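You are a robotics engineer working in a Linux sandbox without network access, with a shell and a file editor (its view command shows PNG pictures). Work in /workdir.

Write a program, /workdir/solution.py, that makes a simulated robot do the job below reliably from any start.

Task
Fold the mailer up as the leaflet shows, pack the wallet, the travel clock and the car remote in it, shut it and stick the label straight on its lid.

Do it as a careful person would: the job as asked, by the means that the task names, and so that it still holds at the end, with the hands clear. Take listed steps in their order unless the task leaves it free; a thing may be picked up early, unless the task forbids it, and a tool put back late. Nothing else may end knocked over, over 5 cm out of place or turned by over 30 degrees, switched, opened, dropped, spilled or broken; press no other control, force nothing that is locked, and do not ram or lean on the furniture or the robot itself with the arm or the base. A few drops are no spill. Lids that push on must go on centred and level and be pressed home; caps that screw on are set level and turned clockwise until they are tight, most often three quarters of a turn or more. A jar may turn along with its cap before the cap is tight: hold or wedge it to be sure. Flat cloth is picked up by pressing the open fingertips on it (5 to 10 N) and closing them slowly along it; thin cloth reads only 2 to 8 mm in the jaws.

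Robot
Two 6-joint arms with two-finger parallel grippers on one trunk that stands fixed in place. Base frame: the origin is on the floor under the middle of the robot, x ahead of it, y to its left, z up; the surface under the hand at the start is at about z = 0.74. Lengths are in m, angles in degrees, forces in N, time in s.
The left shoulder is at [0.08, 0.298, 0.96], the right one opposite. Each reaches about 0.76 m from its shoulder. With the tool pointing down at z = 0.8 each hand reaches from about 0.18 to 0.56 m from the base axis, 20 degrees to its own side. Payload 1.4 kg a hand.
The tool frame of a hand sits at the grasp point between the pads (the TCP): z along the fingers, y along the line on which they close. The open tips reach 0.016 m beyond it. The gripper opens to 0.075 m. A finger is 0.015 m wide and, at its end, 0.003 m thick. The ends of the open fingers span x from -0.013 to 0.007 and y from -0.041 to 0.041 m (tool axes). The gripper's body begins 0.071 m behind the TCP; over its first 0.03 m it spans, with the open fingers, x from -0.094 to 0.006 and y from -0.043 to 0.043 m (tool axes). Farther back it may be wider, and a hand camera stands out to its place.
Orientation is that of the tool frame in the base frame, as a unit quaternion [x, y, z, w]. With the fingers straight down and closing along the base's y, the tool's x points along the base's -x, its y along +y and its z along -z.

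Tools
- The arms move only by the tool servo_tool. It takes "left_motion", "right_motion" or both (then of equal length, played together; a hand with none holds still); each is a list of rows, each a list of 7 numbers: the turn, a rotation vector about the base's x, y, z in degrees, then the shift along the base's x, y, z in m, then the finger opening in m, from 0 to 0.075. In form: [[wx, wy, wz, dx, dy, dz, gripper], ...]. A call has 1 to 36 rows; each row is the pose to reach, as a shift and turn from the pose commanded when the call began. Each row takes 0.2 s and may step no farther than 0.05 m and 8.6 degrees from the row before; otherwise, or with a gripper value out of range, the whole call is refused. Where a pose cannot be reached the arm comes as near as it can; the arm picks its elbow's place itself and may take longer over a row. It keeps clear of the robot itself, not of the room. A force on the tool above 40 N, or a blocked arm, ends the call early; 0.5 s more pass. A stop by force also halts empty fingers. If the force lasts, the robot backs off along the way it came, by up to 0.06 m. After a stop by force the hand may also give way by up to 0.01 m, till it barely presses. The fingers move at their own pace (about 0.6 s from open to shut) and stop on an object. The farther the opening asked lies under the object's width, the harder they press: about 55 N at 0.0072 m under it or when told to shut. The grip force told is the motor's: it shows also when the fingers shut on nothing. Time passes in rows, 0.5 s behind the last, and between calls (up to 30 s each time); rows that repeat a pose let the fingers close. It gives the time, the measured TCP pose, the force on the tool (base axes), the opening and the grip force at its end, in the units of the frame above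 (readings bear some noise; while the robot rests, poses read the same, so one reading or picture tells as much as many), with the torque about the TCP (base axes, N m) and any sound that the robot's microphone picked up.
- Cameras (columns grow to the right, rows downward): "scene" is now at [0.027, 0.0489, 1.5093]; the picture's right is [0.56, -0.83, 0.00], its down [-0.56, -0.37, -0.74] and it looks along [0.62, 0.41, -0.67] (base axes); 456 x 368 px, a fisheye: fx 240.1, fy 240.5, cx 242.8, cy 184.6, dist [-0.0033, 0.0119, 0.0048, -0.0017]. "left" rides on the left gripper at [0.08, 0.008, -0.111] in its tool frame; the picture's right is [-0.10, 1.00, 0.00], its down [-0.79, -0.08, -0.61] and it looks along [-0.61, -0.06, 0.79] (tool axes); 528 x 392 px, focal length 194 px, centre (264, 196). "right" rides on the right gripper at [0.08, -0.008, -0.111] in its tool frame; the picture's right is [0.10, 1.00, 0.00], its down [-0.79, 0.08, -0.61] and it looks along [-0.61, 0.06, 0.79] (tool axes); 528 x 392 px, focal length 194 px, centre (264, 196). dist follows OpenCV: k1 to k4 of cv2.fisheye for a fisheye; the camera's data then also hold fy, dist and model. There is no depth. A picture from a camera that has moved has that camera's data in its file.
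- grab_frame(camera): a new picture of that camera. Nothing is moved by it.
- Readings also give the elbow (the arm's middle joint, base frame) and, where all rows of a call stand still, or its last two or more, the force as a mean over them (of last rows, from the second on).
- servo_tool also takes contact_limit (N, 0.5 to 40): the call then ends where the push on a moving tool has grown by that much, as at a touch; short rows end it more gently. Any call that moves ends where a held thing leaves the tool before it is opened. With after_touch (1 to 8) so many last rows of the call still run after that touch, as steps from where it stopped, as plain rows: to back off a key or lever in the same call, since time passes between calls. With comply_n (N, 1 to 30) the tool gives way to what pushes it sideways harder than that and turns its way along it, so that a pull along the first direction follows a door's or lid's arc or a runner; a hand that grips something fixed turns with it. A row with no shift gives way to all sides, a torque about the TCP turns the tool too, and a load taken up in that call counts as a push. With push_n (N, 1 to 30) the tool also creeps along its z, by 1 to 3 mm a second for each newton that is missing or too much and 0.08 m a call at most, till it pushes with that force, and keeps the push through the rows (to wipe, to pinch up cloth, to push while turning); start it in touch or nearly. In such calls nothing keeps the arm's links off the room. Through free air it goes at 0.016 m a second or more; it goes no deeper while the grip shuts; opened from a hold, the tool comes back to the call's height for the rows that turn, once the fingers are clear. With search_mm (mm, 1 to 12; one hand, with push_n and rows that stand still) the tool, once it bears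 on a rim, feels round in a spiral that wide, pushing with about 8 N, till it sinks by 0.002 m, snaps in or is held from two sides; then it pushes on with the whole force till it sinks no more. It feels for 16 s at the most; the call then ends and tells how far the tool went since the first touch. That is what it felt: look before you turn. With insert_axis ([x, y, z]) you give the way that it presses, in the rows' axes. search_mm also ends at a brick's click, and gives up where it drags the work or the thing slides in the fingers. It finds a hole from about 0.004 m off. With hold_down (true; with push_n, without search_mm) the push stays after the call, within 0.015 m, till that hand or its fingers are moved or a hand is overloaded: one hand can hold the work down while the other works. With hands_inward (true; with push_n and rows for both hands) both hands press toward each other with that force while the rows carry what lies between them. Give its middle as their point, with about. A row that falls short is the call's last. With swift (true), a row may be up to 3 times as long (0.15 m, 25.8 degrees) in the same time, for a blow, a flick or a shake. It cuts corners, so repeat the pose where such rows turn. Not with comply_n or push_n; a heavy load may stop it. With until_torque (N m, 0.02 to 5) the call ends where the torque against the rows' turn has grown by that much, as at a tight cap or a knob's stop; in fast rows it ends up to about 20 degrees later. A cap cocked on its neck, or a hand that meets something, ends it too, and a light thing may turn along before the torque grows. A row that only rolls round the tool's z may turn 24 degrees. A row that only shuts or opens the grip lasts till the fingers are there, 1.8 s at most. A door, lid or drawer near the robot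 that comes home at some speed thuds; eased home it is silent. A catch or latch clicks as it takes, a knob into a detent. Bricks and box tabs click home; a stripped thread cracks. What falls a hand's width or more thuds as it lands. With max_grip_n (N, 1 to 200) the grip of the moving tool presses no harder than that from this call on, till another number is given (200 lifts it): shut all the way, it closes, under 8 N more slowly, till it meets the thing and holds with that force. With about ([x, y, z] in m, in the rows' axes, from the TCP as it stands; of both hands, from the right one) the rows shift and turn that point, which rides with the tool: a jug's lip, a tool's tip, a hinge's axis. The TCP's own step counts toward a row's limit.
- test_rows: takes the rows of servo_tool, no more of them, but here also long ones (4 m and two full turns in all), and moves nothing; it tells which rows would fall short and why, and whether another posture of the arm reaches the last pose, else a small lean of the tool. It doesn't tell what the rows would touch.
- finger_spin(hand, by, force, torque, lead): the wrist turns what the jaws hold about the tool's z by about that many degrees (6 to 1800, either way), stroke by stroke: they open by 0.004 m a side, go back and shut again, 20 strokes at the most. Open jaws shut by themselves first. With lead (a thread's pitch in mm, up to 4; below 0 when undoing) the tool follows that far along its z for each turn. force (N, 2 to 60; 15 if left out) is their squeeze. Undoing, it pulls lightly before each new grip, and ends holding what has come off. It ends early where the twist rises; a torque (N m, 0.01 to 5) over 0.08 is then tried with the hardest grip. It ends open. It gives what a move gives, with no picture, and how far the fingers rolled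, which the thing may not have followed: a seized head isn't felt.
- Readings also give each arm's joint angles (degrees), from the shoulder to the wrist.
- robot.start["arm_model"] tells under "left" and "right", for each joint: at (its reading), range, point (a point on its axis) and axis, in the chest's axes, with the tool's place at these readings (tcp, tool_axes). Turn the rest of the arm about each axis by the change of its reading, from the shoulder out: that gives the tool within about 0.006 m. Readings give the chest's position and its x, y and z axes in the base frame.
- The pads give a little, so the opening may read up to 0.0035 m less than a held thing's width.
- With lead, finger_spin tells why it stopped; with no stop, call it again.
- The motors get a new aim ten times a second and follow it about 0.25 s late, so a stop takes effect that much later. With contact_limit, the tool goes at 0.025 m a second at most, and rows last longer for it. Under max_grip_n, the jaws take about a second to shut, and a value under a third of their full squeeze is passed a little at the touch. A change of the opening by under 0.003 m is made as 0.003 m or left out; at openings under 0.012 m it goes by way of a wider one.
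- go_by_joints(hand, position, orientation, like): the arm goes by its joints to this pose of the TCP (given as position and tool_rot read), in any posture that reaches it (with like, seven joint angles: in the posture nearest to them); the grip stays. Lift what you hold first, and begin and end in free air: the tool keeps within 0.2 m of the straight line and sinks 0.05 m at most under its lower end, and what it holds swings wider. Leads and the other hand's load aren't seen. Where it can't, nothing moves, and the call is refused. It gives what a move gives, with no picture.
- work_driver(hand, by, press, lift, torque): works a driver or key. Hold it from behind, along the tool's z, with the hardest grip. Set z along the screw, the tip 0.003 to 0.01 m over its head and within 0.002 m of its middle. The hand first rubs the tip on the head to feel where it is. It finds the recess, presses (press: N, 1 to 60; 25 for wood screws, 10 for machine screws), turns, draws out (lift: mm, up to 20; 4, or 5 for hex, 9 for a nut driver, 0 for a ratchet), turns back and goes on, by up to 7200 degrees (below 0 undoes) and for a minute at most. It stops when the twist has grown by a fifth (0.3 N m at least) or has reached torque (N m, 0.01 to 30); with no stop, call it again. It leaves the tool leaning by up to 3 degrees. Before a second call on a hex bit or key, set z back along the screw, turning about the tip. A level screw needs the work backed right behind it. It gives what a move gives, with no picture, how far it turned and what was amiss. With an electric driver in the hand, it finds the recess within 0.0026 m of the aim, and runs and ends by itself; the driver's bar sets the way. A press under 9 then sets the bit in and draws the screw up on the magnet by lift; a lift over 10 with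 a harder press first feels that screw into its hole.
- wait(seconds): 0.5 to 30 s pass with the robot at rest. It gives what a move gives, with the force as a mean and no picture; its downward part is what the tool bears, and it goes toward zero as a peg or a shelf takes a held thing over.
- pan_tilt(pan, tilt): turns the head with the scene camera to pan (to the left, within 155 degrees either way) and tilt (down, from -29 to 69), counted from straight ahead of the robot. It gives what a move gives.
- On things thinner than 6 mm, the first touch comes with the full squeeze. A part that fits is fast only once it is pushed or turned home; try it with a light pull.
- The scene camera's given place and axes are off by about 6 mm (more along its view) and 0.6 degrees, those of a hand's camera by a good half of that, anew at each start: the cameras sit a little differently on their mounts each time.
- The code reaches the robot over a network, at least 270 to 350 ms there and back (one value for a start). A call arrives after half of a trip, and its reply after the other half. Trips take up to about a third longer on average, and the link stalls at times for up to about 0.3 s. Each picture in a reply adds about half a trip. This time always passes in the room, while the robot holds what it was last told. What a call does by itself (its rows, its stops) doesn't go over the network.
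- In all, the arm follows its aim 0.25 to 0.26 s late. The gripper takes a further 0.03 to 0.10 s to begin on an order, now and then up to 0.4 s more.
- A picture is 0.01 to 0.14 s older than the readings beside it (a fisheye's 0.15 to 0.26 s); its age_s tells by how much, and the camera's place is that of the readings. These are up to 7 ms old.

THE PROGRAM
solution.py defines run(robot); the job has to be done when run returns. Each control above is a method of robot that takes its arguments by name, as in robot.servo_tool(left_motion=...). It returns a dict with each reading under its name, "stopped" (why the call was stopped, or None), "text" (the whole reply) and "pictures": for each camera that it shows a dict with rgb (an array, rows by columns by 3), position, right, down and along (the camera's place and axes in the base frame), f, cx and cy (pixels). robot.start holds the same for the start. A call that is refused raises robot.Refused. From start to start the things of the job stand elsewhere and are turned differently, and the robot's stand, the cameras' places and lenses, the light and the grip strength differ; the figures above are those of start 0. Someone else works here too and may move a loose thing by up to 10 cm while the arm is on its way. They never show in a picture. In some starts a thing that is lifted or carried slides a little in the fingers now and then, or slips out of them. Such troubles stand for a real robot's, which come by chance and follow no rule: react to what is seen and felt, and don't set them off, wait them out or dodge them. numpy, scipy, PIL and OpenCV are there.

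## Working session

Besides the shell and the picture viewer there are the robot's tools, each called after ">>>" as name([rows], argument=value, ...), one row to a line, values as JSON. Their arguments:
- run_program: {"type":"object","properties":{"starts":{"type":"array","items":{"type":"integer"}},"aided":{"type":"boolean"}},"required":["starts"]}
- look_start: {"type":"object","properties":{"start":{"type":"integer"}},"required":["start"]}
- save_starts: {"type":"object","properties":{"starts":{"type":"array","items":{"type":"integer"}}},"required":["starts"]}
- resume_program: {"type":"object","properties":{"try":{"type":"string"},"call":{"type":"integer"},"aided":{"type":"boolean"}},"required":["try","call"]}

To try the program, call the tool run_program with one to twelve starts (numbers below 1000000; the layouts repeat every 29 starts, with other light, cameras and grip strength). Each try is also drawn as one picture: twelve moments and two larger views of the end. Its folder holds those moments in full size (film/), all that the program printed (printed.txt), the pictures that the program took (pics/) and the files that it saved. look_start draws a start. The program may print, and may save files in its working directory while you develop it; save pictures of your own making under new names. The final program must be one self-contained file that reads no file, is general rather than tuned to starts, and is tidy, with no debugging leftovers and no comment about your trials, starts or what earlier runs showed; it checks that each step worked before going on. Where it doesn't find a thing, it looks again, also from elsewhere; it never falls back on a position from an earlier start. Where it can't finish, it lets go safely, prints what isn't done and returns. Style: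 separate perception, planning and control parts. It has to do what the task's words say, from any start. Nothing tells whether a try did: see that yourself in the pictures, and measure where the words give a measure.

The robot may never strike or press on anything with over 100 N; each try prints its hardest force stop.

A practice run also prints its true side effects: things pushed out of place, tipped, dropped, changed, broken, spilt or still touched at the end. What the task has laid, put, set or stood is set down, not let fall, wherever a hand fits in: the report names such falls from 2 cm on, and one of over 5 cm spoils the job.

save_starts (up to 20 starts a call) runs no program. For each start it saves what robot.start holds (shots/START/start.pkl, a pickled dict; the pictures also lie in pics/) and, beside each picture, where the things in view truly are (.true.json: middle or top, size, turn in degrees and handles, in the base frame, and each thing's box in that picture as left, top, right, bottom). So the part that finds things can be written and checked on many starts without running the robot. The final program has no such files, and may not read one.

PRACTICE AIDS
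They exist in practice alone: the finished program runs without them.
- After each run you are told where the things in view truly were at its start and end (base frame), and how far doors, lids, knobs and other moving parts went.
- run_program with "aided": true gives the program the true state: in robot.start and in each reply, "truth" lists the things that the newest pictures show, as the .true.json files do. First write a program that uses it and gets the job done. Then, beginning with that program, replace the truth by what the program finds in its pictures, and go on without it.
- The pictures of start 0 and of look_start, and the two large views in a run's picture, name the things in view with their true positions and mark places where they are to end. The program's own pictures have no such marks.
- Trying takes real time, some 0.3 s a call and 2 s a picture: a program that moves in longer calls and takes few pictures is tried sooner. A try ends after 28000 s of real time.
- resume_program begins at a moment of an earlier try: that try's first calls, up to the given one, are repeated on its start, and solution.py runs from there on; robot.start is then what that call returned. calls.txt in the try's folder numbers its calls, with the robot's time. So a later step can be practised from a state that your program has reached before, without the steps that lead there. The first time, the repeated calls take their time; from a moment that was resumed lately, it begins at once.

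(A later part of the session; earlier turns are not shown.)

```bash
cd /workdir; cat src/4_control.py; cat dev/strip.py; cat dev/mk.sh; cat dev/devrun.py; ls runs/132_start131/film
```

```text
# ======================================================================================================================
# Control
# ======================================================================================================================

NOTHING = np.zeros((0, 4))


class Hand:
    """One arm: its readings, its last waypoint and what its motors were last told.

    The joints are springs with friction. The motors are told to go beyond a waypoint by what the wanted force bends the
    arm, and to lead in the way that each joint last turned.
    """

    LAG = np.array([0.15, 0.28, 0.24, 0.17, 0.22, 0.2])
    MOST_GIVE = 10.3                        # of the shoulder, beyond which the arm counts as blocked

    def __init__(self, side):
        self.side, self.name = side, NAME[side]
        self.arm = self.nominal = Arm(side)
        self.load = NOTHING                 # spheres in the tool's frame that cover what it carries
        self.adrift = True                  # whether the commanded pose is only roughly known, as after a stop

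    def read(self, reply):
        self.pose = (Rotation.from_quat(reply[f'{self.name}_tool_rot']).as_matrix(),
                     1000 * np.array(reply[f'{self.name}_position']) - TABLE_TOP)
        joints = np.delete(reply[f'{self.name}_joint angles'], 2) - [0, 0, 0, 0, 90, 0]
        self.motors = (joints * [self.side, 1, 1, 1, self.side, self.side] + self.nominal.solve(*self.pose)) / 2
        self.width = 1000 * reply[f'{self.name}_width']

    def rest(self, grip):
        """Takes the measured pose as the commanded one."""
        self.sent, self.lead, self.grip = self.nominal.solve(*self.pose), np.zeros(6), grip
        self.settle(self.arm.from_motors(self.sent))

    def settle(self, q):
        R, p = self.arm.tool(q)
        self.q, self.aim = q, Aim(p, R, self.grip, depth=16)

    def bent_motors(self):
        """The motors' angles, less what the links give under the load that the motors' springs show."""
        return self.motors - Arm.SAG * (self.sent - self.LAG * self.lead - self.motors) / (Arm.GIVE - Arm.SAG)

    def tool(self):
        return self.arm.tool(self.arm.from_motors(self.bent_motors()))

    def miss(self):
        """The way from where the tool's point is to where it should be."""
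        R, p = self.tool()
        return self.aim.point - p - R @ self.aim.at

    def spheres(self):
        return self.arm.spheres(self.q, max(self.grip, self.width), self.load)

    def solve(self, R, p):
        q = self.arm.solve(R, p).clip(Arm.LOW, Arm.HIGH)
        if np.linalg.norm(self.arm.tool(q)[1] - p, axis=-1).max() > 10:
            raise Trouble(f'the {self.name} hand cannot reach that far')
        return q

    def steps(self, q, grip, torques=0):
        """Rows of motor angles and opening that go through joint angles."""
        rows, give = [], Arm.GIVE * torques
        give /= np.maximum(1, np.abs(give[..., 1:2]) / self.MOST_GIVE)
        for joints, motors in zip(q, self.arm.to_motors(q) + give):
            self.lead, self.q = np.clip(self.lead + (joints - self.q) / 0.08, -1, 1), joints
            rows.append([*(motors + self.LAG * self.lead).clip(Arm.LOW + [0, 0, 5, 0, 0, 0], Arm.HIGH), grip])
        self.grip = grip
        return rows

    def rows_for(self, aim):
        (R0, p0), (R, p) = self.aim.tool, aim.tool
        need = max(np.linalg.norm(p - p0) / aim.pace, np.linalg.norm(turn_between(R0, R)) / 6,
                   np.linalg.norm(aim.force - self.aim.force) / 2.5)
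        return max(1, int(np.ceil(need - 1e-6)))

    def straight_to(self, aim, count, dwell):
        share = np.minimum(np.arange(1, count + dwell + 1) / count, 1)[:, None]
        R0, p0 = self.aim.tool
        R = rotation(share * turn_between(R0, aim.axes)) @ R0
        point, force = (a + share * (b - a) for a, b in ((p0 + R0 @ aim.at, aim.point), (self.aim.force, aim.force)))
        q = self.solve(R, point - R @ aim.at)
        rows = self.steps(q, aim.grip, self.arm.torques(self.arm.links(q), point, force))
        self.aim = aim
        return rows

    def by_joints(self, route, grip, pace):
        rows = []
        for a, b in zip(route, route[1:]):
            R, p = self.arm.tool(np.linspace(a, b, 11))
            need = max(np.linalg.norm(np.diff(p, axis=0), axis=1).max() / pace,
                       np.linalg.norm(turn_between(R[:-1], R[1:]), axis=1).max() / 7.5)
            count = int(np.ceil(10 * need + 0.5))
            share = np.minimum(np.arange(1, count + 2) / (count - 0.5), 1)[:, None]
            rows += self.steps(a + share * (b - a), grip)
        self.settle(route[-1])
        return rows


class Rig:
    """Both arms and the cameras."""

    def __init__(self, robot, world):
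        self.robot, self.world = robot, world
        self.hands = {side: Hand(side) for side in SIDES}
        self.clicks = 0
        self.read(robot.start)
        for hand in self.hands.values():
            hand.rest(hand.width)
            self.anchor(hand)

    def read(self, reply):
        self.clicks += str(reply.get('heard', '')).count('click')
        for hand in self.hands.values():
            hand.read(reply)

    def grab(self, camera):
        name = NAME.get(camera, camera)
        return self.robot.grab_frame(camera=name)['pictures'][name]

    def turn_head(self, pan, tilt):
        self.read(self.robot.pan_tilt(pan=pan, tilt=tilt))
        self.read(self.robot.wait(seconds=0.5))

    def anchor(self, hand):
        """Makes sure of the commanded pose, from which all rows count. The hand is in free air."""
        R, p = hand.nominal.tool(hand.sent)
        with contextlib.suppress(self.robot.Refused):
            self.read(self.robot.go_by_joints(hand=hand.name, position=((p + TABLE_TOP) / 1000).tolist(),
                                              orientation=Rotation.from_matrix(R).as_quat().tolist()))
            hand.adrift = False

    def play(self, rows, **options):
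        """Sends each hand's rows of motor angles and opening. The shorter list waits at its end."""
        count = max(map(len, rows.values()))
        tracks = {side: np.array([[*self.hands[side].sent, own[0][6]], *own] + [own[-1]] * (count - len(own)))
                  for side, own in rows.items()}
        splits = np.ones(count)
        for side, track in tracks.items():
            R, p = self.hands[side].nominal.tool(track[:, :6])
            splits = np.max([splits, np.linalg.norm(np.diff(p, axis=0), axis=1) / 45,
                             np.linalg.norm(turn_between(R[:-1], R[1:]), axis=1) / 8.2], axis=0)
        times = np.concatenate([n + np.arange(1, k + 1) / k for n, k in enumerate(np.ceil(splits).astype(int))])
        tracks = {side: np.stack([np.interp(times, np.arange(count + 1), column) for column in track.T], 1)
                  for side, track in tracks.items()}
        while count := min(36, *map(len, tracks.values())):
            done = self.send({side: track[:count] for side, track in tracks.items()}, options)
            tracks = {side: track[done:] for side, track in tracks.items()}

    def send(self, tracks, options):
        """One call. Gives the number of rows done: after a slip from the jaws the rest is still to do."""
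        motions = {}
        for side, track in tracks.items():
            hand = self.hands[side]
            (R0, p0), (R, p) = hand.nominal.tool(hand.sent), hand.nominal.tool(track[:, :6])
            rows = np.hstack([turn_between(R0, R), (p - p0) / 1000, track[:, 6:].clip(0, 75) / 1000])
            motions[f'{hand.name}_motion'] = rows.tolist()
            hand.sent = track[-1, :6]
        reply = self.robot.servo_tool(**motions, **options)
        self.read(reply)
        stop = reply['stopped'] or next((key for key in reply if 'out of reach' in key), None)
        if not stop:
            return len(track)
        if 'held thing' not in stop or any(len(self.hands[side].load) for side in tracks):
            for hand in self.hands.values():
                hand.rest(hand.grip if hand.width > hand.grip else hand.width)
                hand.adrift = True
                hand.arm.caution += 4 * stop.startswith(f'{hand.name} hand out of reach')
            raise Trouble(stop)
        done, back = int(re.search(r'row (\d+)', stop)[1]), {}
        for side, hand in self.hands.items():
            goal = tracks[side][done - 1] if side in tracks else [*hand.sent, hand.grip]
            hand.sent, hand.adrift = hand.nominal.solve(*hand.pose), True
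            count = 6 + int(np.abs(goal[:6] - hand.sent).max())
            back[side] = list(np.linspace([*hand.sent, goal[6]], goal, count)[1:])
        self.play(back)
        return done

    def move(self, plans, **options):
        """Takes hands straight through their waypoints; in step if they have equally many."""
        plans = {side: aims for side, aims in plans.items() if aims}
        groups = [list(plans)] if len(set(map(len, plans.values()))) == 1 else [[side] for side in plans]
        rows = {side: [] for side in plans}
        try:
            for group in groups:
                for aims in zip(*(plans[side] for side in group)):
                    count = max(self.hands[side].rows_for(aim) for side, aim in zip(group, aims))
                    for side, aim in zip(group, aims):
                        rows[side] += self.hands[side].straight_to(aim, count, max(a.dwell for a in aims))
        except Trouble:
            for hand in self.hands.values():
                hand.settle(hand.arm.from_motors(hand.motors))
            raise
        if rows:
            self.play(rows, **options)

    def follow(self, side, aims):
        """Takes a hand through waypoints, and sees to it that it gets to those with a stay."""
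        start = 0
        for count, aim in enumerate(aims, 1):
            if aim.stay:
                self.move({side: aims[start:count]})
                self.trim(side, unit(aim.force)[None], limit=1 + 2 * np.linalg.norm(aim.force))
                self.read(self.robot.wait(seconds=aim.stay))
                start = count
        self.move({side: aims[start:]})

    def travel(self, side, aim, but=(), pace=35):
        """Takes a hand through free air to a waypoint."""
        hand, obstacles = self.hands[side], self.world.obstacles(but)
        route = arm_route(hand, hand.solve(*aim.tool), max(aim.grip, hand.width), obstacles, self.hands[-side])
        rows = hand.by_joints(route, aim.grip, pace)
        self.play({side: rows + rows[-1:] * aim.dwell})
        if hand.adrift:
            self.anchor(hand)

    def trim(self, side, directions, limit=12):
        """Corrects the force of the last waypoint till the tool's point is there, as seen along some directions."""
        hand = self.hands[side]
        for _ in range(3):
            miss = directions @ hand.miss()
            if np.linalg.norm(miss) < 2:
                break
            levers = hand.arm.torques(hand.arm.links(hand.q), hand.aim.point, directions)
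            give = 1000 * (levers * np.radians(Arm.GIVE)) @ levers.T
            force = hand.aim.force + np.linalg.solve(give, miss) @ directions
            self.move({side: [hand.aim.but(force=force * min(1, limit / np.linalg.norm(force)), dwell=2)]})

    def set_down(self, side):
        """Lowers what a hand carries till it touches something."""
        hand = self.hands[side]
        R, p = hand.tool()
        hand.settle(hand.arm.solve(R, p))
        with contextlib.suppress(Trouble):
            self.move({side: [Aim((*p[:2], 20), R, hand.grip, depth=16, pace=5)]}, contact_limit=5)

    def withdraw(self, side):
        """Eases off, lets go and draws the fingers back, wherever they are."""
        hand = self.hands[side]
        if len(hand.load) and hand.width > 20:
            self.set_down(side)
        R, p = hand.tool()
        here = Aim(p, R, hand.grip, depth=16, dwell=1)
        opened = here.but(grip=min(75, hand.width + 14), dwell=3)
        ways = [opened.shifted(way, dwell=0) for way in (-70 * R[:, 2], (0, 0, 70), -30 * R[:, 2])]
        hand.load = NOTHING
        hand.settle(hand.arm.solve(R, p))
        self.move({side: [here, opened] + [way for way in ways if hand.arm.slack(hand.arm.solve(*way.tool)) > 1][:1]})
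import sys,glob,numpy as np,cv2
d=f'/workdir/runs/{sys.argv[1]}'; a,b=int(sys.argv[2]),int(sys.argv[3]); ims=[]
for f in sorted(glob.glob(d+'/pics/*_scene.png')):
    n=int(f.split('/')[-1][:3])
    if a<=n<=b:
        im=cv2.resize(cv2.imread(f)[70:230,110:380],None,fx=1.1,fy=1.1,interpolation=cv2.INTER_CUBIC); cv2.putText(im,str(n),(3,14),0,0.5,(0,255,255),1); ims.append(im)
while len(ims)%6: ims.append(ims[0]*0)
cv2.imwrite(sys.argv[4],np.vstack([np.hstack(ims[i:i+6]) for i in range(0,len(ims),6)]))
#!/bin/bash
# dev build: mk.sh "devrun arguments" [extra file]
cd /workdir
{ cat src/[0-9]*.py; echo; echo "import sys,time,pickle; sys.path.insert(0,'/workdir/dev'); import wrap as W; np.set_printoptions(suppress=True,precision=2,linewidth=400); cv2.setNumThreads(1)"
  echo "import types; _m=types.ModuleType('sol'); _m.__dict__.update(globals()); sys.modules['sol']=_m"
  echo "for _v in list(globals().values()):"; echo "    if isinstance(_v,type) and _v.__module__==__name__: _v.__module__='sol'"
  cat dev/devrun.py; [ -n "$2" ] && cat $2; echo "def run(robot): devrun(robot,$1)"; } > solution.py
python -m py_compile solution.py
"""dev run: logs, compares vision with the truth, may put the truth in its place, checkpoints"""
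import os,traceback
TN={'mailer front wall':'front','mailer back wall':'back','mailer lid':'lid','mailer tuck flap':'tuck'}
for _s in('left','right'): TN.update({f'mailer {_s} outer wall':f'{_s} outer',f'mailer {_s} wall top':f'{_s} top',f'mailer {_s} inner wall':f'{_s} inner',f'mailer {_s} lid wing':f'{_s} wing',f'mailer {_s} back ear':f'{_s} back ear',f'mailer {_s} front ear':f'{_s} front ear'})
TI={'wallet':'wallet','clock':'travel clock','remote':'car remote','label':'label','mailer':'mailer'}
LAST={'score':0,'share':0}; _match,_fit=match,fit
def match(*a): x=_match(*a); LAST['score']=x[0]; return x
def fit(*a): x=_fit(*a); LAST['share']=x.share; return x
def short(n): return ''.join(w[0] for w in n.split()) if ' ' in n else n[:2]
def devrun(robot,upto=99,aid=True,ck=None,k=None,after=None,replan=False,patience=3):
    r=W.Rec(robot); out=open('dev.txt','w',buffering=1); S={'G':None,'k':0}
    def log(*a): print(f'{r.n:3d} {r.time:5.0f}',*a,file=out)
    r.log=log
    if ck:
        job,S=pickle.load(open(ck,'rb')); [(setattr(h.arm,'side',s),setattr(h.arm,'caution',0)) for s,h in job.hands.items()]; job.rig.robot=r; job.planner.pinch=getattr(job.planner,'pinch',(0,90)); job.planner.stages=work_stages(job.planner.pinch or (0,90)); r.n=S['n']; S['k']=S['k'] if k is None else k; replan and job.planner.plan_places()
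    else: job=Job(r)
    def tp(n):
        t=r.truth.get(TI[n])
        if not t: return None
        p=np.array([1000*t['centre'][0],1000*t['centre'][1],t['yaw']-90*(n in ITEM_SIZES)])
        if S['G'] is not None:
            a,b=S['G']; p=np.r_[to_world(a,to_local(b,p*[1,1,0]))[:2],p[2]+a[2]-b[2]]
        return p
    def tf(since): return {TN[n]:t['now'] for n,t in r.truth.items() if n in TN and t['at']>=since}
    def fs(F): return ' '.join(f'{short(n)}={v:.0f}' for n,v in F.items() if abs(v)>2.5 and not (job.folds[n]==90 and abs(v-90)<6.5 and ' ' in n and 'wing' not in n))
    def track(self,pictures,scans,least):
        before=(job.poses['mailer'].copy(),dict(job.folds),set(job.world.loose)); t0=time.process_time(); ok=TRACK(self,pictures,scans,least); F=tf(r.n-2); P=tp('mailer')
        r.mark('look',dict(before=before,scans={k:list(v) for k,v in scans.items()},pose=P,folds=F,got=(job.poses['mailer'],dict(job.folds)),holds=list(job.holds),places=[(p.axes,p.origin,p.tint) for p in pictures],arms=[np.concatenate(x) for x in zip(*(h.spheres() for h in job.hands.values()))],table=job.world.table))
        if P is None: log('look',ok,job.poses['mailer'].round(),f'sh {LAST["share"]:.2f}',fs(job.folds)); return ok
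        d=pose_change(P,job.poses['mailer']); bad={n:job.folds[n]-v for n,v in F.items() if abs(job.folds[n]-v)>4}
        log('look',list(scans),P.round(),'moved',pose_change(before[0],P).round(),'true',fs(F),'| est',fs({n:job.folds[n] for n in {*scans,*job.world.loose} if n not in F}),'| err',d.round(1),fs(bad),f'sh {LAST["share"]:.2f} {time.process_time()-t0:.1f}s','' if ok else 'LOST')
        if aid:
            if np.abs(d*[1,1,2]).max()>3: job.poses['mailer']=P
            job.folds.update({n:F[n] for n in bad}); ok=True
        CK(); return ok
    def CK():
        S['n']=r.n; job.rig.robot=None; st=job.planner.stages; job.planner.stages=None; pickle.dump((job,S),open(f'cl{r.n}.pkl','wb')); job.rig.robot=r; job.planner.stages=st
    job.__class__.CK=staticmethod(CK)
    def close(self,name,side,*a):
        b=job.poses[name]; ok=CLOSE(self,name,side,*a); P=tp(name)
        if P is not None:
            e=lambda p:(lambda d:np.r_[d[:2],wrap(2*d[2])/2].round(1))(pose_change(P,p)); log('close',name,ok,round(float(LAST['score']),2),'scene err',e(b),'err',e(job.poses[name]))
        return ok
    TRACK,CLOSE=Eyes.track_mailer,Eyes.close_up; Eyes.track_mailer=track; Eyes.close_up=close
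    def traced(cls,name,f=lambda *a:a):
        g=getattr(cls,name)
        def h(self,*a,**k):
            log('>',name,*f(*a)); return g(self,*a,**k)
        setattr(cls,name,h)
    traced(Worker,'back_off'); traced(Preparer,'put_aside',lambda n,s:[n]); traced(Preparer,'carry',lambda n,s,a:[n,s,a[1].point.round(),'w',round(job.hands[s].width,1)]); traced(Planner,'raking'); traced(Planner,'drag_stroke',lambda ro:[ro[0].round(),ro[-1].round()])
    SIB,FSL=Eyes.sees_in_box,Eyes.find_stuck_label
    def rel(n):
        L,M=r.truth.get(TI[n]),r.truth['mailer']
        if L and r.n-L['at']<4: return to_local(np.array([1000*M['centre'][0],1000*M['centre'][1],M['yaw']]),np.array(L['centre'])*1000-TABLE_TOP).round(1),round(wrap(2*(L['yaw']-M['yaw']))/2),'tilt',L.get('tilt'),L.get('foot_top_z')
        return ('unseen',)
    def sib(self,n): ok=SIB(self,n); log('in box',n,ok,*rel(n)); return ok
    def fsl(self,g): x=FSL(self,g); log('label',None if x is None else np.r_[to_local(job.poses['mailer'],x*[1,1,0])[:2],wrap(x[2]-job.poses['mailer'][2])].round(1),round(LAST['share'],2),*rel('label')); return x
    Eyes.sees_in_box,Eyes.find_stuck_label=sib,fsl
    TRIM=Rig.trim; BO=Worker.back_off; S.setdefault('bo',0)
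    def trim(self,side,d,**k):
        h=self.hands[side]; a=(d@h.miss()).round(1); f=np.linalg.norm(h.aim.force); t=fs(tf(r.n)); TRIM(self,side,d,**k); log('   trim',a,'>',(d@h.miss()).round(1),f'F {f:.1f}>{np.linalg.norm(h.aim.force):.1f}',t,'>',fs(tf(r.n)))
    Rig.trim=trim; GO=Worker.go_on
    def go_on(self,plans):
        GO(self,plans)
        for side,v in plans.items():
            if any(a.force[2]<-28 for a in v):
                g=lambda x:r.truth.get('mailer '+x,{}).get('now',np.nan); s=NAME[side]
                log(f"   press {s} {-v[-1].force[2]:.0f} {v[1].grip} F{r.last[s+'_contact_force'][2]:.0f} i{g(s+' inner wall'):.1f} b{g('back wall'):.1f}",self.rig.clicks)
    Worker.go_on=go_on
    def attempt(self,step,*a):
        try: step(*a); return True
        except Trouble as e:
            log('   INTERRUPTED',e); S['bo']+=1
            if S['bo']>patience: raise RuntimeError('too many interruptions')
            self.back_off(); return False
    Worker.attempt=attempt
    steps=job.steps(); res='OK'
    try:
        for k in range(S['k'],min(upto,len(steps))):
            title,f=steps[k]; S.update(k=k,n=r.n); job.rig.robot=None; pickle.dump((job,S),open(f'ck{k}.pkl','wb')); job.rig.robot=r; log('==',k,title)
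            job.insist(f)
            if k==1:
                T=tp('mailer'); log('cal',(lambda c:np.sqrt(np.mean(c.misfits(np.r_[c.errors,np.ravel(c.placings)])**2,axis=1)))(job.eyes.calibration).round(1),job.eyes.calibration.errors.round(1),len(job.eyes.calibration.placings))
                if T is not None: S['G']=(job.poses['mailer'].copy(),T); log('gauge',pose_change(T,job.poses['mailer']).round(1))
            if k==2: log('places',job.planner.pinch,{k:tuple(map(int,v)) for k,v in job.planner.places.items()})
        if after: after(job,r,log)
    except Exception as e:
        res=f'FAIL {title}: {e!r}'; log(res,traceback.format_exc() if not isinstance(e,Trouble) else '')
    try: job.back_off(); job.eyes.pictures('scene',*SIDES); log('end',' '.join(f'{short(n)}={v:.0f}' for n,v in tf(r.n-2).items()),*rel('label')); job.park()
    except Exception as e: log('park',repr(e))
    print(res,round(r.time)); log('END',res)

def snap(job,r,log,tag,side=None,cams=('scene',)):
    job.eyes.pictures(*cams); F={TN[n]:t['now'] for n,t in r.truth.items() if n in TN and t['at']>=r.n-len(cams)+1}; tab=''
    if side and job.folds[part(side,'outer')]!=90 and all(part(side,n) in F for n in('outer','top','inner')):
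        o,t,i=(F[part(side,n)] for n in('outer','top','inner')); tab='tab '+str(([98,1.5]+72*cs(o)+6*cs(o+t)+73*cs(o+t+i)).round(1))
    log(tag,' '.join(f'{short(n)}={v:.0f}' for n,v in F.items() if abs(v)>2.5 and not(job.folds[n]==90 and ' ' in n and 'wing' not in n)),tab,*(() if side is None else ('miss',(job.hands[side].miss()@frame(job.poses['mailer'])[0]).round(1),'w',round(job.hands[side].width,1),r.last[NAME[side]+'_gripper_force'],r.last[NAME[side]+'_contact_force'])))
00_0s.png
01_25s.png
02_73s.png
03_111s.png
04_174s.png
05_246s.png
06_327s.png
07_368s.png
08_478s.png
09_566s.png
10_662s.png
11_685s.png
```

```bash
cd /workdir; sed -n 430,825p src/3_planning.py
```

```text
def crease_tuck():
    """From the hold on the tuck flap, bends it forward and lets go."""
    return [*sweep(lambda a: on_tuck(0, 6, angle=a), 0, 70, pace=8, dwell=2),
            *sweep(lambda a: on_tuck(0, angle=a), 65, 45, pace=8), on_tuck(30, angle=45, dwell=2),
            on_tuck(30, up=55, angle=45, pace=20), on_tuck(75, up=55, angle=20, pace=20)]


def lid_points(lid, tuck, on_flap, on_lid):
    """(y, z) of two points on the outer faces of the tuck flap and of the lid, so far from the crease between them."""
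    crease = np.array([49, 72.5]) + 95 * cs(lid + 90)
    return crease + on_flap * cs(lid + tuck + 90) + 1.5 * cs(lid + tuck), crease - on_lid * cs(lid + 90) + 1.5 * cs(lid)


def across_lid(point, forward, grip, force, finger=1, lean=25):
    return Aim((0, *point), rot(X, forward) @ stance(0, lean, 90), grip, (0, *force), finger=finger, edge=5, pace=8)


def push_tuck(angle, effort=1., off=0, radius=42):
    """The front finger on the tuck flap, the other behind the lid."""
    c, s = cs(angle)
    point = lid_points(0, angle, radius, 0)[0] + [ramp(angle, [50, 90], [2, 0]), 0] + off * cs(angle)
    force = effort * ramp(angle, [38, 70], [1, 5.5])
    return across_lid(point, ramp(angle, [60, 115], [0, -8]), 75, (-0.8 * force * c, -force * s),
                      lean=ramp(angle, [35, 100], [52, 48]))


def fold_tuck():
    return [push_tuck(15, 0, 20, 85).but(pace=20), push_tuck(38, 0, 15).but(pace=20, dwell=2),
            *sweep(push_tuck, 40, 140, pace=8, dwell=3),
            *sweep(lambda a: push_tuck(a, 0), 130, 80, 10, pace=8), push_tuck(80, 0, 8, 34).but(dwell=2),
            *sweep(lambda a: push_tuck(a, ramp(a, [80, 120], [0, 0.5]), radius=34), 80, 115, pace=8, dwell=2)]


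def clasp_lid(lid, wider=0, push=0):
    """The jaws round the V of lid and tuck flap."""
    on_flap, on_lid = lid_points(lid, 122, 34, 22)
    across = on_lid - on_flap
    return across_lid(on_flap, bearing(*across), np.hypot(*across) + wider,
                      (0.3 * push, -push - ramp(lid, [0, 20], [0, 4])), lean=ramp(lid, [5, 50], [48, 28]))


def push_lid(lid, press, forward=0, grip=60):
    return across_lid(lid_points(lid, 0, 0, 24)[1], forward, grip, (0, -press), finger=-1)


def lower_lid():
    return sweep(clasp_lid, 5, 70, pace=8, dwell=2)


def press_lid_home():
    return [push_lid(70, 4, 20, 38), push_lid(70, 4, 10, 48), push_lid(70, 4),
            *sweep(lambda a: push_lid(a, 6), 75, 90, pace=5),
            push_lid(90, 12).but(dwell=3), push_lid(90, 0), push_lid(90, 0).shifted((0, 0, 50))]


def watch_points():
    """Places beside the mailer from which a hand's camera sees it whole, the best first."""
    places = ((200, 15, 165), (18, 45, 62)), ((210, -40, 190), (30, 35, 45)), ((180, 30, 210), (10, 30, 80))
    return [Aim(point, stance(*angles), 75, pace=30, dwell=2) for point, angles in places]


# ---- The items and the label -----------------------------------------------------------------------------------------

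# Where each item lies in the box, and the leads of the fingers with which it can be put there.
PACKING = {'remote': (np.eye(3), np.array([38, 3, 7.]), (40,)),
           'clock': (np.eye(3), np.array([-28, 3, 7.]), (40,)),
           'wallet': (rot(X, 13) @ rot(Z, -90), np.array([0, 9, 31.]), (20, 10, 28, 0))}
ANY_LEAD = (20, 30, 10, 40, 0, -12, -24)


def grasp(name, forward):
    """The jaws across an item, in its frame."""
    height = ramp(forward, [-24, -6, 12, 40], [9, 5.5, 5.5, 8.5])
    return Aim((0, 0.3 * forward, height), stance(forward), min(ITEM_SIZES[name][0] + 24, 75))


def load_of(name, forward):
    """Spheres in the tool's frame that cover an item in the jaws."""
    (R, p), (width, length, height) = grasp(name, forward).tool, ITEM_SIZES[name]
    middles = np.array([(x * (width / 2 - 10), y * (length / 2 - 10), height / 2)
                        for x in (-1, 0, 1) for y in (-1, -1 / 3, 1 / 3, 1)])
    return np.c_[(middles - p) @ R, np.full(len(middles), 14.)]


def take_up(hold):
    return [hold.drawn_back(70, dwell=2), hold.drawn_back(12), hold.but(pace=4, dwell=1), hold.but(grip=0, dwell=3),
            hold.shifted((0, 0, 35), grip=0)]


def is_gripped(name, width):
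    """Whether an opening of the jaws fits an item. The wallet squashes."""
    return -10 < width - ITEM_SIZES[name][0] < 5


def put_down(hold, width):
    return [hold.shifted((0, 0, 35), grip=0), hold.but(grip=0, pace=7, dwell=2), hold.but(grip=width + 12, dwell=3),
            hold.drawn_back(70, grip=width + 12, pace=15)]


def put_in_box(name, forward):
    R, t, _ = PACKING[name]
    hold, loose = grasp(name, forward).moved(R, t).but(grip=0), ITEM_SIZES[name][0] + 5
    over = hold.shifted((0, -8, 86 - t[2]), pace=15)
    return [over.shifted((0, -70, 25)), over.but(dwell=1), hold.but(pace=8, dwell=2), hold.but(grip=loose, dwell=3),
            over.but(grip=loose, pace=10), over.shifted((0, -70, 25), grip=loose, pace=20)]


def rake(axes, start, end):
    """A fingertip on top of an item draws it over the table."""
    top, way = Aim((*start[:2], 16), axes), np.r_[end[:2] - start[:2], 0]
    pulls = [top.shifted(share * way, force=2 * unit(way) - [0, 0, 5]) for share in np.linspace(0, 1, 11)[1:]]
    return [top.shifted((0, 0, 35)), top, top.but(force=np.array([0, 0, -5.]), dwell=1), *pulls, pulls[-1].but(dwell=1),
            top.shifted(way), top.shifted(way + [0, 0, 40])]


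def peel_label(pinch):
    """In the label's frame: the lower finger goes under its free end, the jaws shut and lift it off the feeder."""
    def at(y, up, grip=0, **timing):
        return Aim((0, y, FEEDER_HEIGHT + up), stance(42, *pinch), grip, finger=np.sign(pinch[1]), **timing)

    return [at(-61, 45, 44, dwell=2), at(-46, -14, 44), at(-36, -14, 36, pace=5), at(-27, -13, 30, pace=4, dwell=2),
            at(-24, -6, 20, dwell=2), at(-21, 1, 12, dwell=2), at(-20, 5, dwell=3),
            at(-16, 25, pace=3), at(-16, 40, pace=3), at(-24, 80, pace=5)]


# The leans and yaws with which the right hand can pinch the label, the best first.
PINCHES = ((0, 90), (24, -90), (18, -90), (-12, 90), (12, 90), (16, -90), (12, -90))
LID_TOP = 74
LABEL_LOAD = np.array([[0, 0, 40, 42.]])


def over_lid(pinch, y, z, grip=0, **timing):
    return Aim((LABEL_SPOT, y, z), stance(58, *pinch), grip, finger=np.sign(pinch[1]), **timing)


def lay_label(pinch):
    at = partial(over_lid, pinch)
    return [at(-9, 160), at(-9, 120, dwell=2), at(-9, 106, pace=3), at(-14, 96, pace=3), at(-18, 86, pace=3),
            at(-19, 80, pace=3, dwell=1)]


def leave_label(pinch):
    at = partial(over_lid, pinch)
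    return [at(-19, 80, 8, dwell=3), at(-43, 79, 8, pace=3), at(-70, 110, 8)]


def dab(x, y, press):
    at = Aim((x, y, LID_TOP), stance(0, 35, 90))
    return [at.shifted((0, 0, 25), pace=15), at, at.but(force=np.array([0., 0, -press]), dwell=2)]


def pin_label():
    return dab(10 - LABEL_SPOT, 26, 8)


def press_label():
    """In the label's frame: dabs all over it, row by row from the end that lies down first."""
    aims = []
    for row, y in enumerate((27, 14, 0, -14, -27)):
        for x in (22, 0, -22)[::(-1) ** row]:
            over, down, pressed = dab(x, y, 10)
            aims += [down.shifted((0, 0, 10)), down, pressed, down, down.shifted((0, 0, 10))]
    return [aims[0].shifted((0, 0, 25)), *aims, over]


# ---- Where the work is done ------------------------------------------------------------------------------------------

USUAL_PLACE = np.array([410., 35, -90])
POSE_WEIGHTS = np.array([1, 1, 4])
Stage = namedtuple('Stage', 'outline rests waypoints')


def both(name, angle):
    return {part(side, name): angle for side in SIDES}


BOXED = {name: 90 for name in PANELS if name not in ('lid', 'tuck', *both('wing', 0))}


def landmarks(aims):
    """A few waypoints that stand for many: the outermost first, till every other one is near one of them."""
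    marks = np.array([np.r_[aim.tool[1], 90 * aim.axes.ravel(), 2 * aim.force, aim.grip / 2] for aim in aims])
    chosen = [np.linalg.norm(marks - marks.mean(0), axis=1).argmax()]
    while (apart := cdist(marks, marks[chosen]).min(1)).max() > 22:
        chosen.append(apart.argmax())
    return [aims[n] for n in chosen]


def work_stages(pinch):
    """For each stage: points on the mailer's edges, the points that the table has to bear and the hands' waypoints."""
    def by(sides, *manoeuvres):
        return [(side, aim.for_side(side)) for aim in landmarks(sum(manoeuvres, [])) for side in sides]

    def stage(folds, rests, waypoints):
        return Stage(edge_points(mailer_shape(folds), 6), np.c_[rectangle(*rests), np.zeros(4)], waypoints)

    base, hold, raised = (-98, 98, -49, 49), hold_inner_wall(47), both('inner', 47)
    front = by(SIDES, hold_front_wall(80))
    stages = {'prise': stage({}, (-256, 256, -47, 47), by(SIDES, hold_far_outer_wall(), prise_inner_wall(), hold)),
              'front': stage(raised, (-95, 95, -66, 120), by(SIDES, hold, tilt_base('front'))),
              'back': stage({**raised, 'front': 35}, (-95, 95, -30, 120), by(SIDES, hold, tilt_base('back'))),
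              'walls': stage({**raised, 'front': 30, 'back': 25}, base,
                             front + by(SIDES, hold) + by([RIGHT], hold_inner_wall(47, ANCHORED, 12))
                             + by([LEFT], push_front_wall(35, 148), push_back_wall(30, 148)))}
    for side in SIDES:
        building = by([side], fold_back_ear(150), fold_front_ear(145), push_lid_back(87, 5), hoist_side(47),
                      roll_side(), press_roll(33, 9), leave_roll())
        stages[NAME[side]] = stage({**raised, 'front': 80, 'back': 80}, base,
                                   front + by([-side], hold_tuck(78, 5, 9)) + building)
    packing = [(side, aim) for name, side in zip(PACKING, (RIGHT, LEFT, LEFT))
               for aim in put_in_box(name, PACKING[name][2][0])]
    shutting = by([RIGHT], crease_tuck(), fold_tuck(), lower_lid(), press_lid_home(), lay_label(pinch),
                  leave_label(pinch))
    stages['pack'] = stage(BOXED, base, front + packing)
    stages['shut'] = stage(BOXED, base, front + by(SIDES, hold_tuck(87, -2), fold_wing(160))
                           + by([LEFT], hold_wing(87), pin_label()) + shutting)
    return stages


class Planner:
    """Chooses where the mailer and the items are to lie, and how they get there."""

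    HUB = np.array([[0., 35, 0]])       # the point of the flat blank round which the fingers press to move it

    def __init__(self, world, hands):
        self.world, self.hands = world, hands
        self.pinch, self.stages, self.places = None, {}, {}

    def room(self, side, aims, obstacles):
        return np.min([room_for(self.hands[side].arm, aim, obstacles) for aim in aims], axis=0)

    def stage_room(self, name, poses):
        stage, furniture = self.stages[name], self.world.furniture()
        room = np.minimum(clearance(to_world(poses, stage.outline), 0, furniture),
                          2 * self.world.inside_table(to_world(poses, stage.rests)).min(1))
        for side, aim in stage.waypoints:
            live = room > 0
            if live.any():
                room[live] = np.minimum(room[live], self.room(side, [aim.placed(poses[live])], furniture))
        return room.clip(max=24)

    def plan_places(self):
        """The mailer stays where it is from stage to stage, as long as that leaves room."""
        label, others = self.world.poses['label'], self.world.furniture(but=('feeder', 'label'))
        rooms = [min(self.room(RIGHT, placed(peel_label(pinch), RIGHT, label), others), 11) for pinch in PINCHES]
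        self.pinch = PINCHES[np.argmax(rooms)]
        self.stages = work_stages(self.pinch)
        grid = np.array(list(itertools.product(range(335, 480, 15), range(-85, 240, 20), range(-114, -65, 8))), float)
        place = USUAL_PLACE
        for name in self.stages:
            if self.stage_room(name, place[None])[0] < 16:
                room = self.stage_room(name, grid)
                if room.max() <= 0:
                    raise Trouble('there is no room to work on the table')
                ways = cdist(grid * POSE_WEIGHTS, [place * POSE_WEIGHTS, USUAL_PLACE * POSE_WEIGHTS]).sum(1)
                place = grid[np.argmax(np.where(room > 0, room - 0.02 * ways, -np.inf))]
            self.places[name] = place

    def is_placed(self, name):
        """Whether the mailer lies near enough to its place for a stage."""
        poses = np.array([self.world.poses['mailer'], self.places[name]])
        here, there = self.stage_room(name, poses)
        return here > max(min(there - 6, 10), 0) and np.linalg.norm(pose_change(*poses) * POSE_WEIGHTS) < 45

    def blank_route(self):
        """Closely spaced poses by which the flat blank gets to its first place."""
        start, furniture, outline = self.world.poses['mailer'], self.world.furniture(), self.stages['prise'].outline

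        def room(poses):
            hub = to_world(poses, self.HUB)[:, 0]
            return np.min([clearance(to_world(poses, outline), 0, furniture), self.world.inside_table(hub) - 50,
                           540 - hub[:, 0], hub[:, 0] - 240, 260 - np.abs(hub[:, 1])], axis=0)

        change, random = pose_change(start, self.places['prise']), np.random.default_rng(0)
        for margin, extra in itertools.product((20, 8), (0, -360 * np.sign(change[2]))):
            goal = start + change + [0, 0, extra]
            samples = start + random.uniform(0, 1, (300, 1)) * (goal - start) + random.normal(0, (70, 70, 15), (300, 3))
            route = find_route(start, goal, samples, room, POSE_WEIGHTS, margin)
            if route is not None:
                return np.vstack([start, *(poses_between(a, b) for a, b in zip(route, route[1:]))])
        raise Trouble('the blank cannot be brought to where it is to be folded')

    def drag_stroke(self, route):
        """Waypoints by which two fingertips take the blank along as much of a route as they can, and its pose then."""
        route = route[np.maximum.accumulate(np.abs(route[:, 2] - route[0, 2])) < 66]
        across = np.r_[cs(-90 - (route[:, 2].min() + route[:, 2].max()) / 2), 0]
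        plans, furniture = {}, self.world.furniture()
        for side in SIDES:
            choices = [drag(side, to_world(route, self.HUB + radius * side * across)[:, 0])
                       for radius in (120, 100, 80)]
            plans[side] = max(choices, key=lambda aims: min(self.room(side, aims, furniture), 10))
        return plans, route[-1]

    def work_space(self, names, route):
        """Spheres that cover what the mailer and the hands take up low over the table in some stages and on a route."""
        clouds = [to_world(self.places[name], self.stages[name].outline) for name in names]
        clouds += [to_world(pose, self.stages['prise'].outline) for pose in route]
        balls = [np.c_[np.vstack(clouds), np.full(sum(map(len, clouds)), 10.)]]
        for name in names:
            for side, aim in self.stages[name].waypoints:
                arm = self.hands[side].arm
                balls.append(np.column_stack(arm.spheres(arm.solve(*aim.placed(self.places[name]).tool), aim.grip)))
        balls = np.vstack(balls)
        balls = balls[balls[:, 2] - balls[:, 3] < 35]
        return balls[:, :3], balls[:, 3]

    def grasps(self, name, pose, leads, obstacles, need=8):
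        """The grasps (side, lead, turn of the item's frame) that have room at a pose of an item, the best first."""
        found = []
        for side, (rank, lead), turn in itertools.product(SIDES, enumerate(leads), (0, 180)):
            room = self.room(side, take_up(grasp(name, lead).placed(pose + [0, 0, turn])), obstacles)
            if room > need:
                facing = cs(pose[2] + turn + 90) @ unit(pose[:2] - self.hands[side].arm.base[:2])
                found.append((min(room, 25) - rank + 6 * facing - side * pose[1] / 40, side, lead, turn))
        return [choice[1:] for choice in sorted(found, reverse=True)]

    def resting_poses(self, name, side, lead):
        """Where a grasp can leave an item within reach of the grasp that packs it, or else of one more like that."""
        world, base, outline = self.world, self.hands[side].arm.base, edge_points(SHAPES[name], 4)
        spots = itertools.product(range(220, 600, 25), -side * np.arange(100, 700, 25), (0, -30, 30))
        poses = np.array([(x, y, bearing(x - base[0], y - base[1]) - 90 + twist) for x, y, twist in spots])
        others, box = world.obstacles(but=(name, 'mailer')), moved(mailer_shape(BOXED), *frame(self.places['pack']))
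        room = np.min([self.room(side, take_up(grasp(name, lead).placed(poses)), world.obstacles(but=(name,))),
                       clearance(to_world(poses, outline), 0, others) - 30, world.inside_table(poses) - 60], axis=0)
        poses = poses[(room > 10) & (np.linalg.norm(poses[:, :2] - world.poses[name][:2], axis=1) > 25)]
        for later in (PACKING[name][2][0], 10, -12) if len(poses) else ():
            again = [aim for twist in (-14, 14) for aim in take_up(grasp(name, later).placed(poses + [0, 0, twist]))]
            if (handy := self.room(side, again, others + box) > 18).any():
                return poses[handy]
        return poses

    def resting_place(self, name, side, lead, turn, space):
        """The nearest resting pose, out of the way if it can be; where there is none, the one that the item had."""
        start, poses = self.world.poses[name] + [0, 0, turn], self.resting_poses(name, side, lead)
        poses = poses[np.argsort(np.linalg.norm(pose_change(start, poses) * [1, 1, 0.7], axis=1))]
        blank = edge_points(self.world.shape('mailer'), 2), 0
        for balls, margin in ((space, 45), (space, 22), (blank, 20)):
            for pose in poses:
                if clearance(*balls, self.world.shape(name, pose)) > margin:
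                    return pose
        return start

    def raking(self, name):
        """The hand and its axes that draw an item to where the jaws can take it, or else nearer, and its pose then."""
        start, obstacles = self.world.poses[name], self.world.obstacles(but=(name,))
        side = min(SIDES, key=lambda side: np.linalg.norm(start[:2] - self.hands[side].arm.base[:2]))
        heading = bearing(*(start[:2] - self.hands[side].arm.base[:2]))
        slants = [stance(lead, 0, side * yaw, heading - 90 + side * swing)
                  for lead in (15, 0, 30, -15, 42, -28, 52, 58, 62) for yaw in (0, -90, 90) for swing in (0, -12, -24)]
        slants = [axes for axes in slants if is_off_table(rake(axes, start, start)[1])]
        part_way, swerves = None, (0, -12, 12, -25, 25, -50, 50, -90, 90, 180)
        for margin, distance, swerve in itertools.product((10, -20), range(70, 350, 35), swerves):
            end = start - np.r_[distance * cs(heading + swerve), 0]
            way = to_world(poses_between(start, end)[1:], edge_points(SHAPES[name], 4))
            if clearance(way, 0, obstacles).min() < margin or self.world.inside_table(end) < 60:
                continue
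            room = self.room(side, rake(np.array(slants), start, end), obstacles).clip(max=18)
            if room.max() > 5 and self.grasps(name, end, ANY_LEAD, obstacles, 14):
                return side, slants[room.argmax()], end
            if room.max() > 5 and margin > 0 and abs(swerve) < 30 and distance < 150:
                part_way = side, slants[room.argmax()], end
        if part_way is None:
            raise Trouble(f'the {name} is out of reach')
        return part_way

    def calibration_views(self, side, count=8):
        """Views of the flat blank that between them tell most about an arm's errors, in a handy order."""
        arm, random = self.hands[side].arm, np.random.default_rng(1)
        spots = to_world(self.world.poses['mailer'], random.uniform((-70, -30, 0), (70, 110, 0), (600, 3)))
        forward, lean, yaw, height = random.uniform((-20, -25, -60, 130), (45, 50, 130, 230), (600, 4)).T
        axes = stance(forward, side * lean, side * yaw, -90)
        sight = axes @ [-0.2, 0, 0.98]
        points = spots + sight * (height / sight[:, 2])[:, None] - axes @ [50, 0, 0]
        views = [Aim((*point[:2], z), R, 75, depth=16, dwell=2) for point, z, R in zip(points, height, axes)]
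        batch = views[0].but(point=np.array([view.point for view in views]), axes=axes)
        usable = np.flatnonzero((self.room(side, [batch], self.world.obstacles()) > 25) & (sight[:, 2] < -0.6))
        q = arm.solve(*batch.tool)
        R, p = arm.camera(q[usable])
        nudged = [Arm(side, errors) for errors in np.diag(Calibration.ARM_SPREAD)]
        slopes = np.stack([np.hstack([5 * turn_between(R, R1), p1 - p])
                           for R1, p1 in (other.camera(q[usable] + other.offsets) for other in nudged)], -1)
        gains, known, chosen = np.swapaxes(slopes, 1, 2) @ slopes, np.eye(18), []
        for _ in range(min(count, len(usable))):
            best = np.linalg.slogdet(known + gains)[1].argmax()
            known, gains[best] = known + gains[best], 0
            chosen.append(usable[best])
        tour = [min(chosen, key=lambda n: sight[n, 2])] if chosen else []
        while len(tour) < len(chosen):
            tour.append(min((n for n in chosen if n not in tour), key=lambda n: np.abs(q[n] - q[tour[-1]]).max()))
        return [views[n] for n in tour]

    def watch_point(self, side):
        pose, obstacles = self.world.poses['mailer'], self.world.obstacles()
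        pose = np.r_[pose[:2], np.clip(wrap(pose[2] + 90), -15, 15) - 90]
        free = (aim for aim in placed(watch_points(), side, pose) if self.room(side, [aim], obstacles) > 12)
        return next(free, parked(side))
```

```bash
cd /workdir; python dev/strip.py 132_start131 120 280 v/s.png; cat dev/wrap.py; cat dev/r.sh dev/out.sh dev/res.sh
```

```text
"""dev harness: logs calls, keeps pictures and truth on disk, checkpoints"""
import pickle, os, time, traceback, gzip
import numpy as np
class Rec:
    def __init__(s,robot):
        s.r=robot; s.start=robot.start; s.Refused=robot.Refused; s.n=0; s.f=open('log.bin','wb'); s.truth={}; s.time=0; s.log=print; s.put('start',{},robot.start)
    def put(s,n,k,r):
        s.time=r.get('time_s',s.time)
        if 'left_position' in r: s.last=r
        for t in r.get('truth',[]): s.truth[t['name']]=dict(t,at=s.n)
        for a in r:
            if 'leant' in a or 'out of reach' in a or a=='heard': s.log('   NOTE',a,r[a])
        if r.get('stopped'): s.log('   STOP',r['stopped'][:110])
        pickle.dump((s.n,n,k,{a:b for a,b in r.items() if a not in('text','arm_model')}),s.f); s.f.flush()
    def mark(s,tag,data): pickle.dump((s.n,'mark',tag,data),s.f); s.f.flush()
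    def __getattr__(s,n):
        if n.startswith('__'): raise AttributeError(n)
        f=getattr(s.r,n)
        def g(**k):
            r=f(**k); s.n+=1; s.put(n,k,r); return r
        return g
def read(path):
    out=[]
    with open(path,'rb') as f:
        while True:
            try: out.append(pickle.load(f))
            except (EOFError,pickle.UnpicklingError): return out
cd /workdir; cut -c1-200 $(ls -d runs/* | tail -1)/printed.txt
cd /workdir; cut -c1-${1:-200} $(ls -d runs/* | tail -1)/printed.txt
#!/bin/bash
cd /workdir
for d in runs/$1_start*; do echo "--- $d $(tail -1 $d/dev.txt | cut -c1-120)"; grep -E "INTERR|LOST|FAIL|raking|in box.*False" $d/dev.txt | cut -c1-170; grep -E " end | label \[" $d/dev.txt | cut -c1-170; done
```

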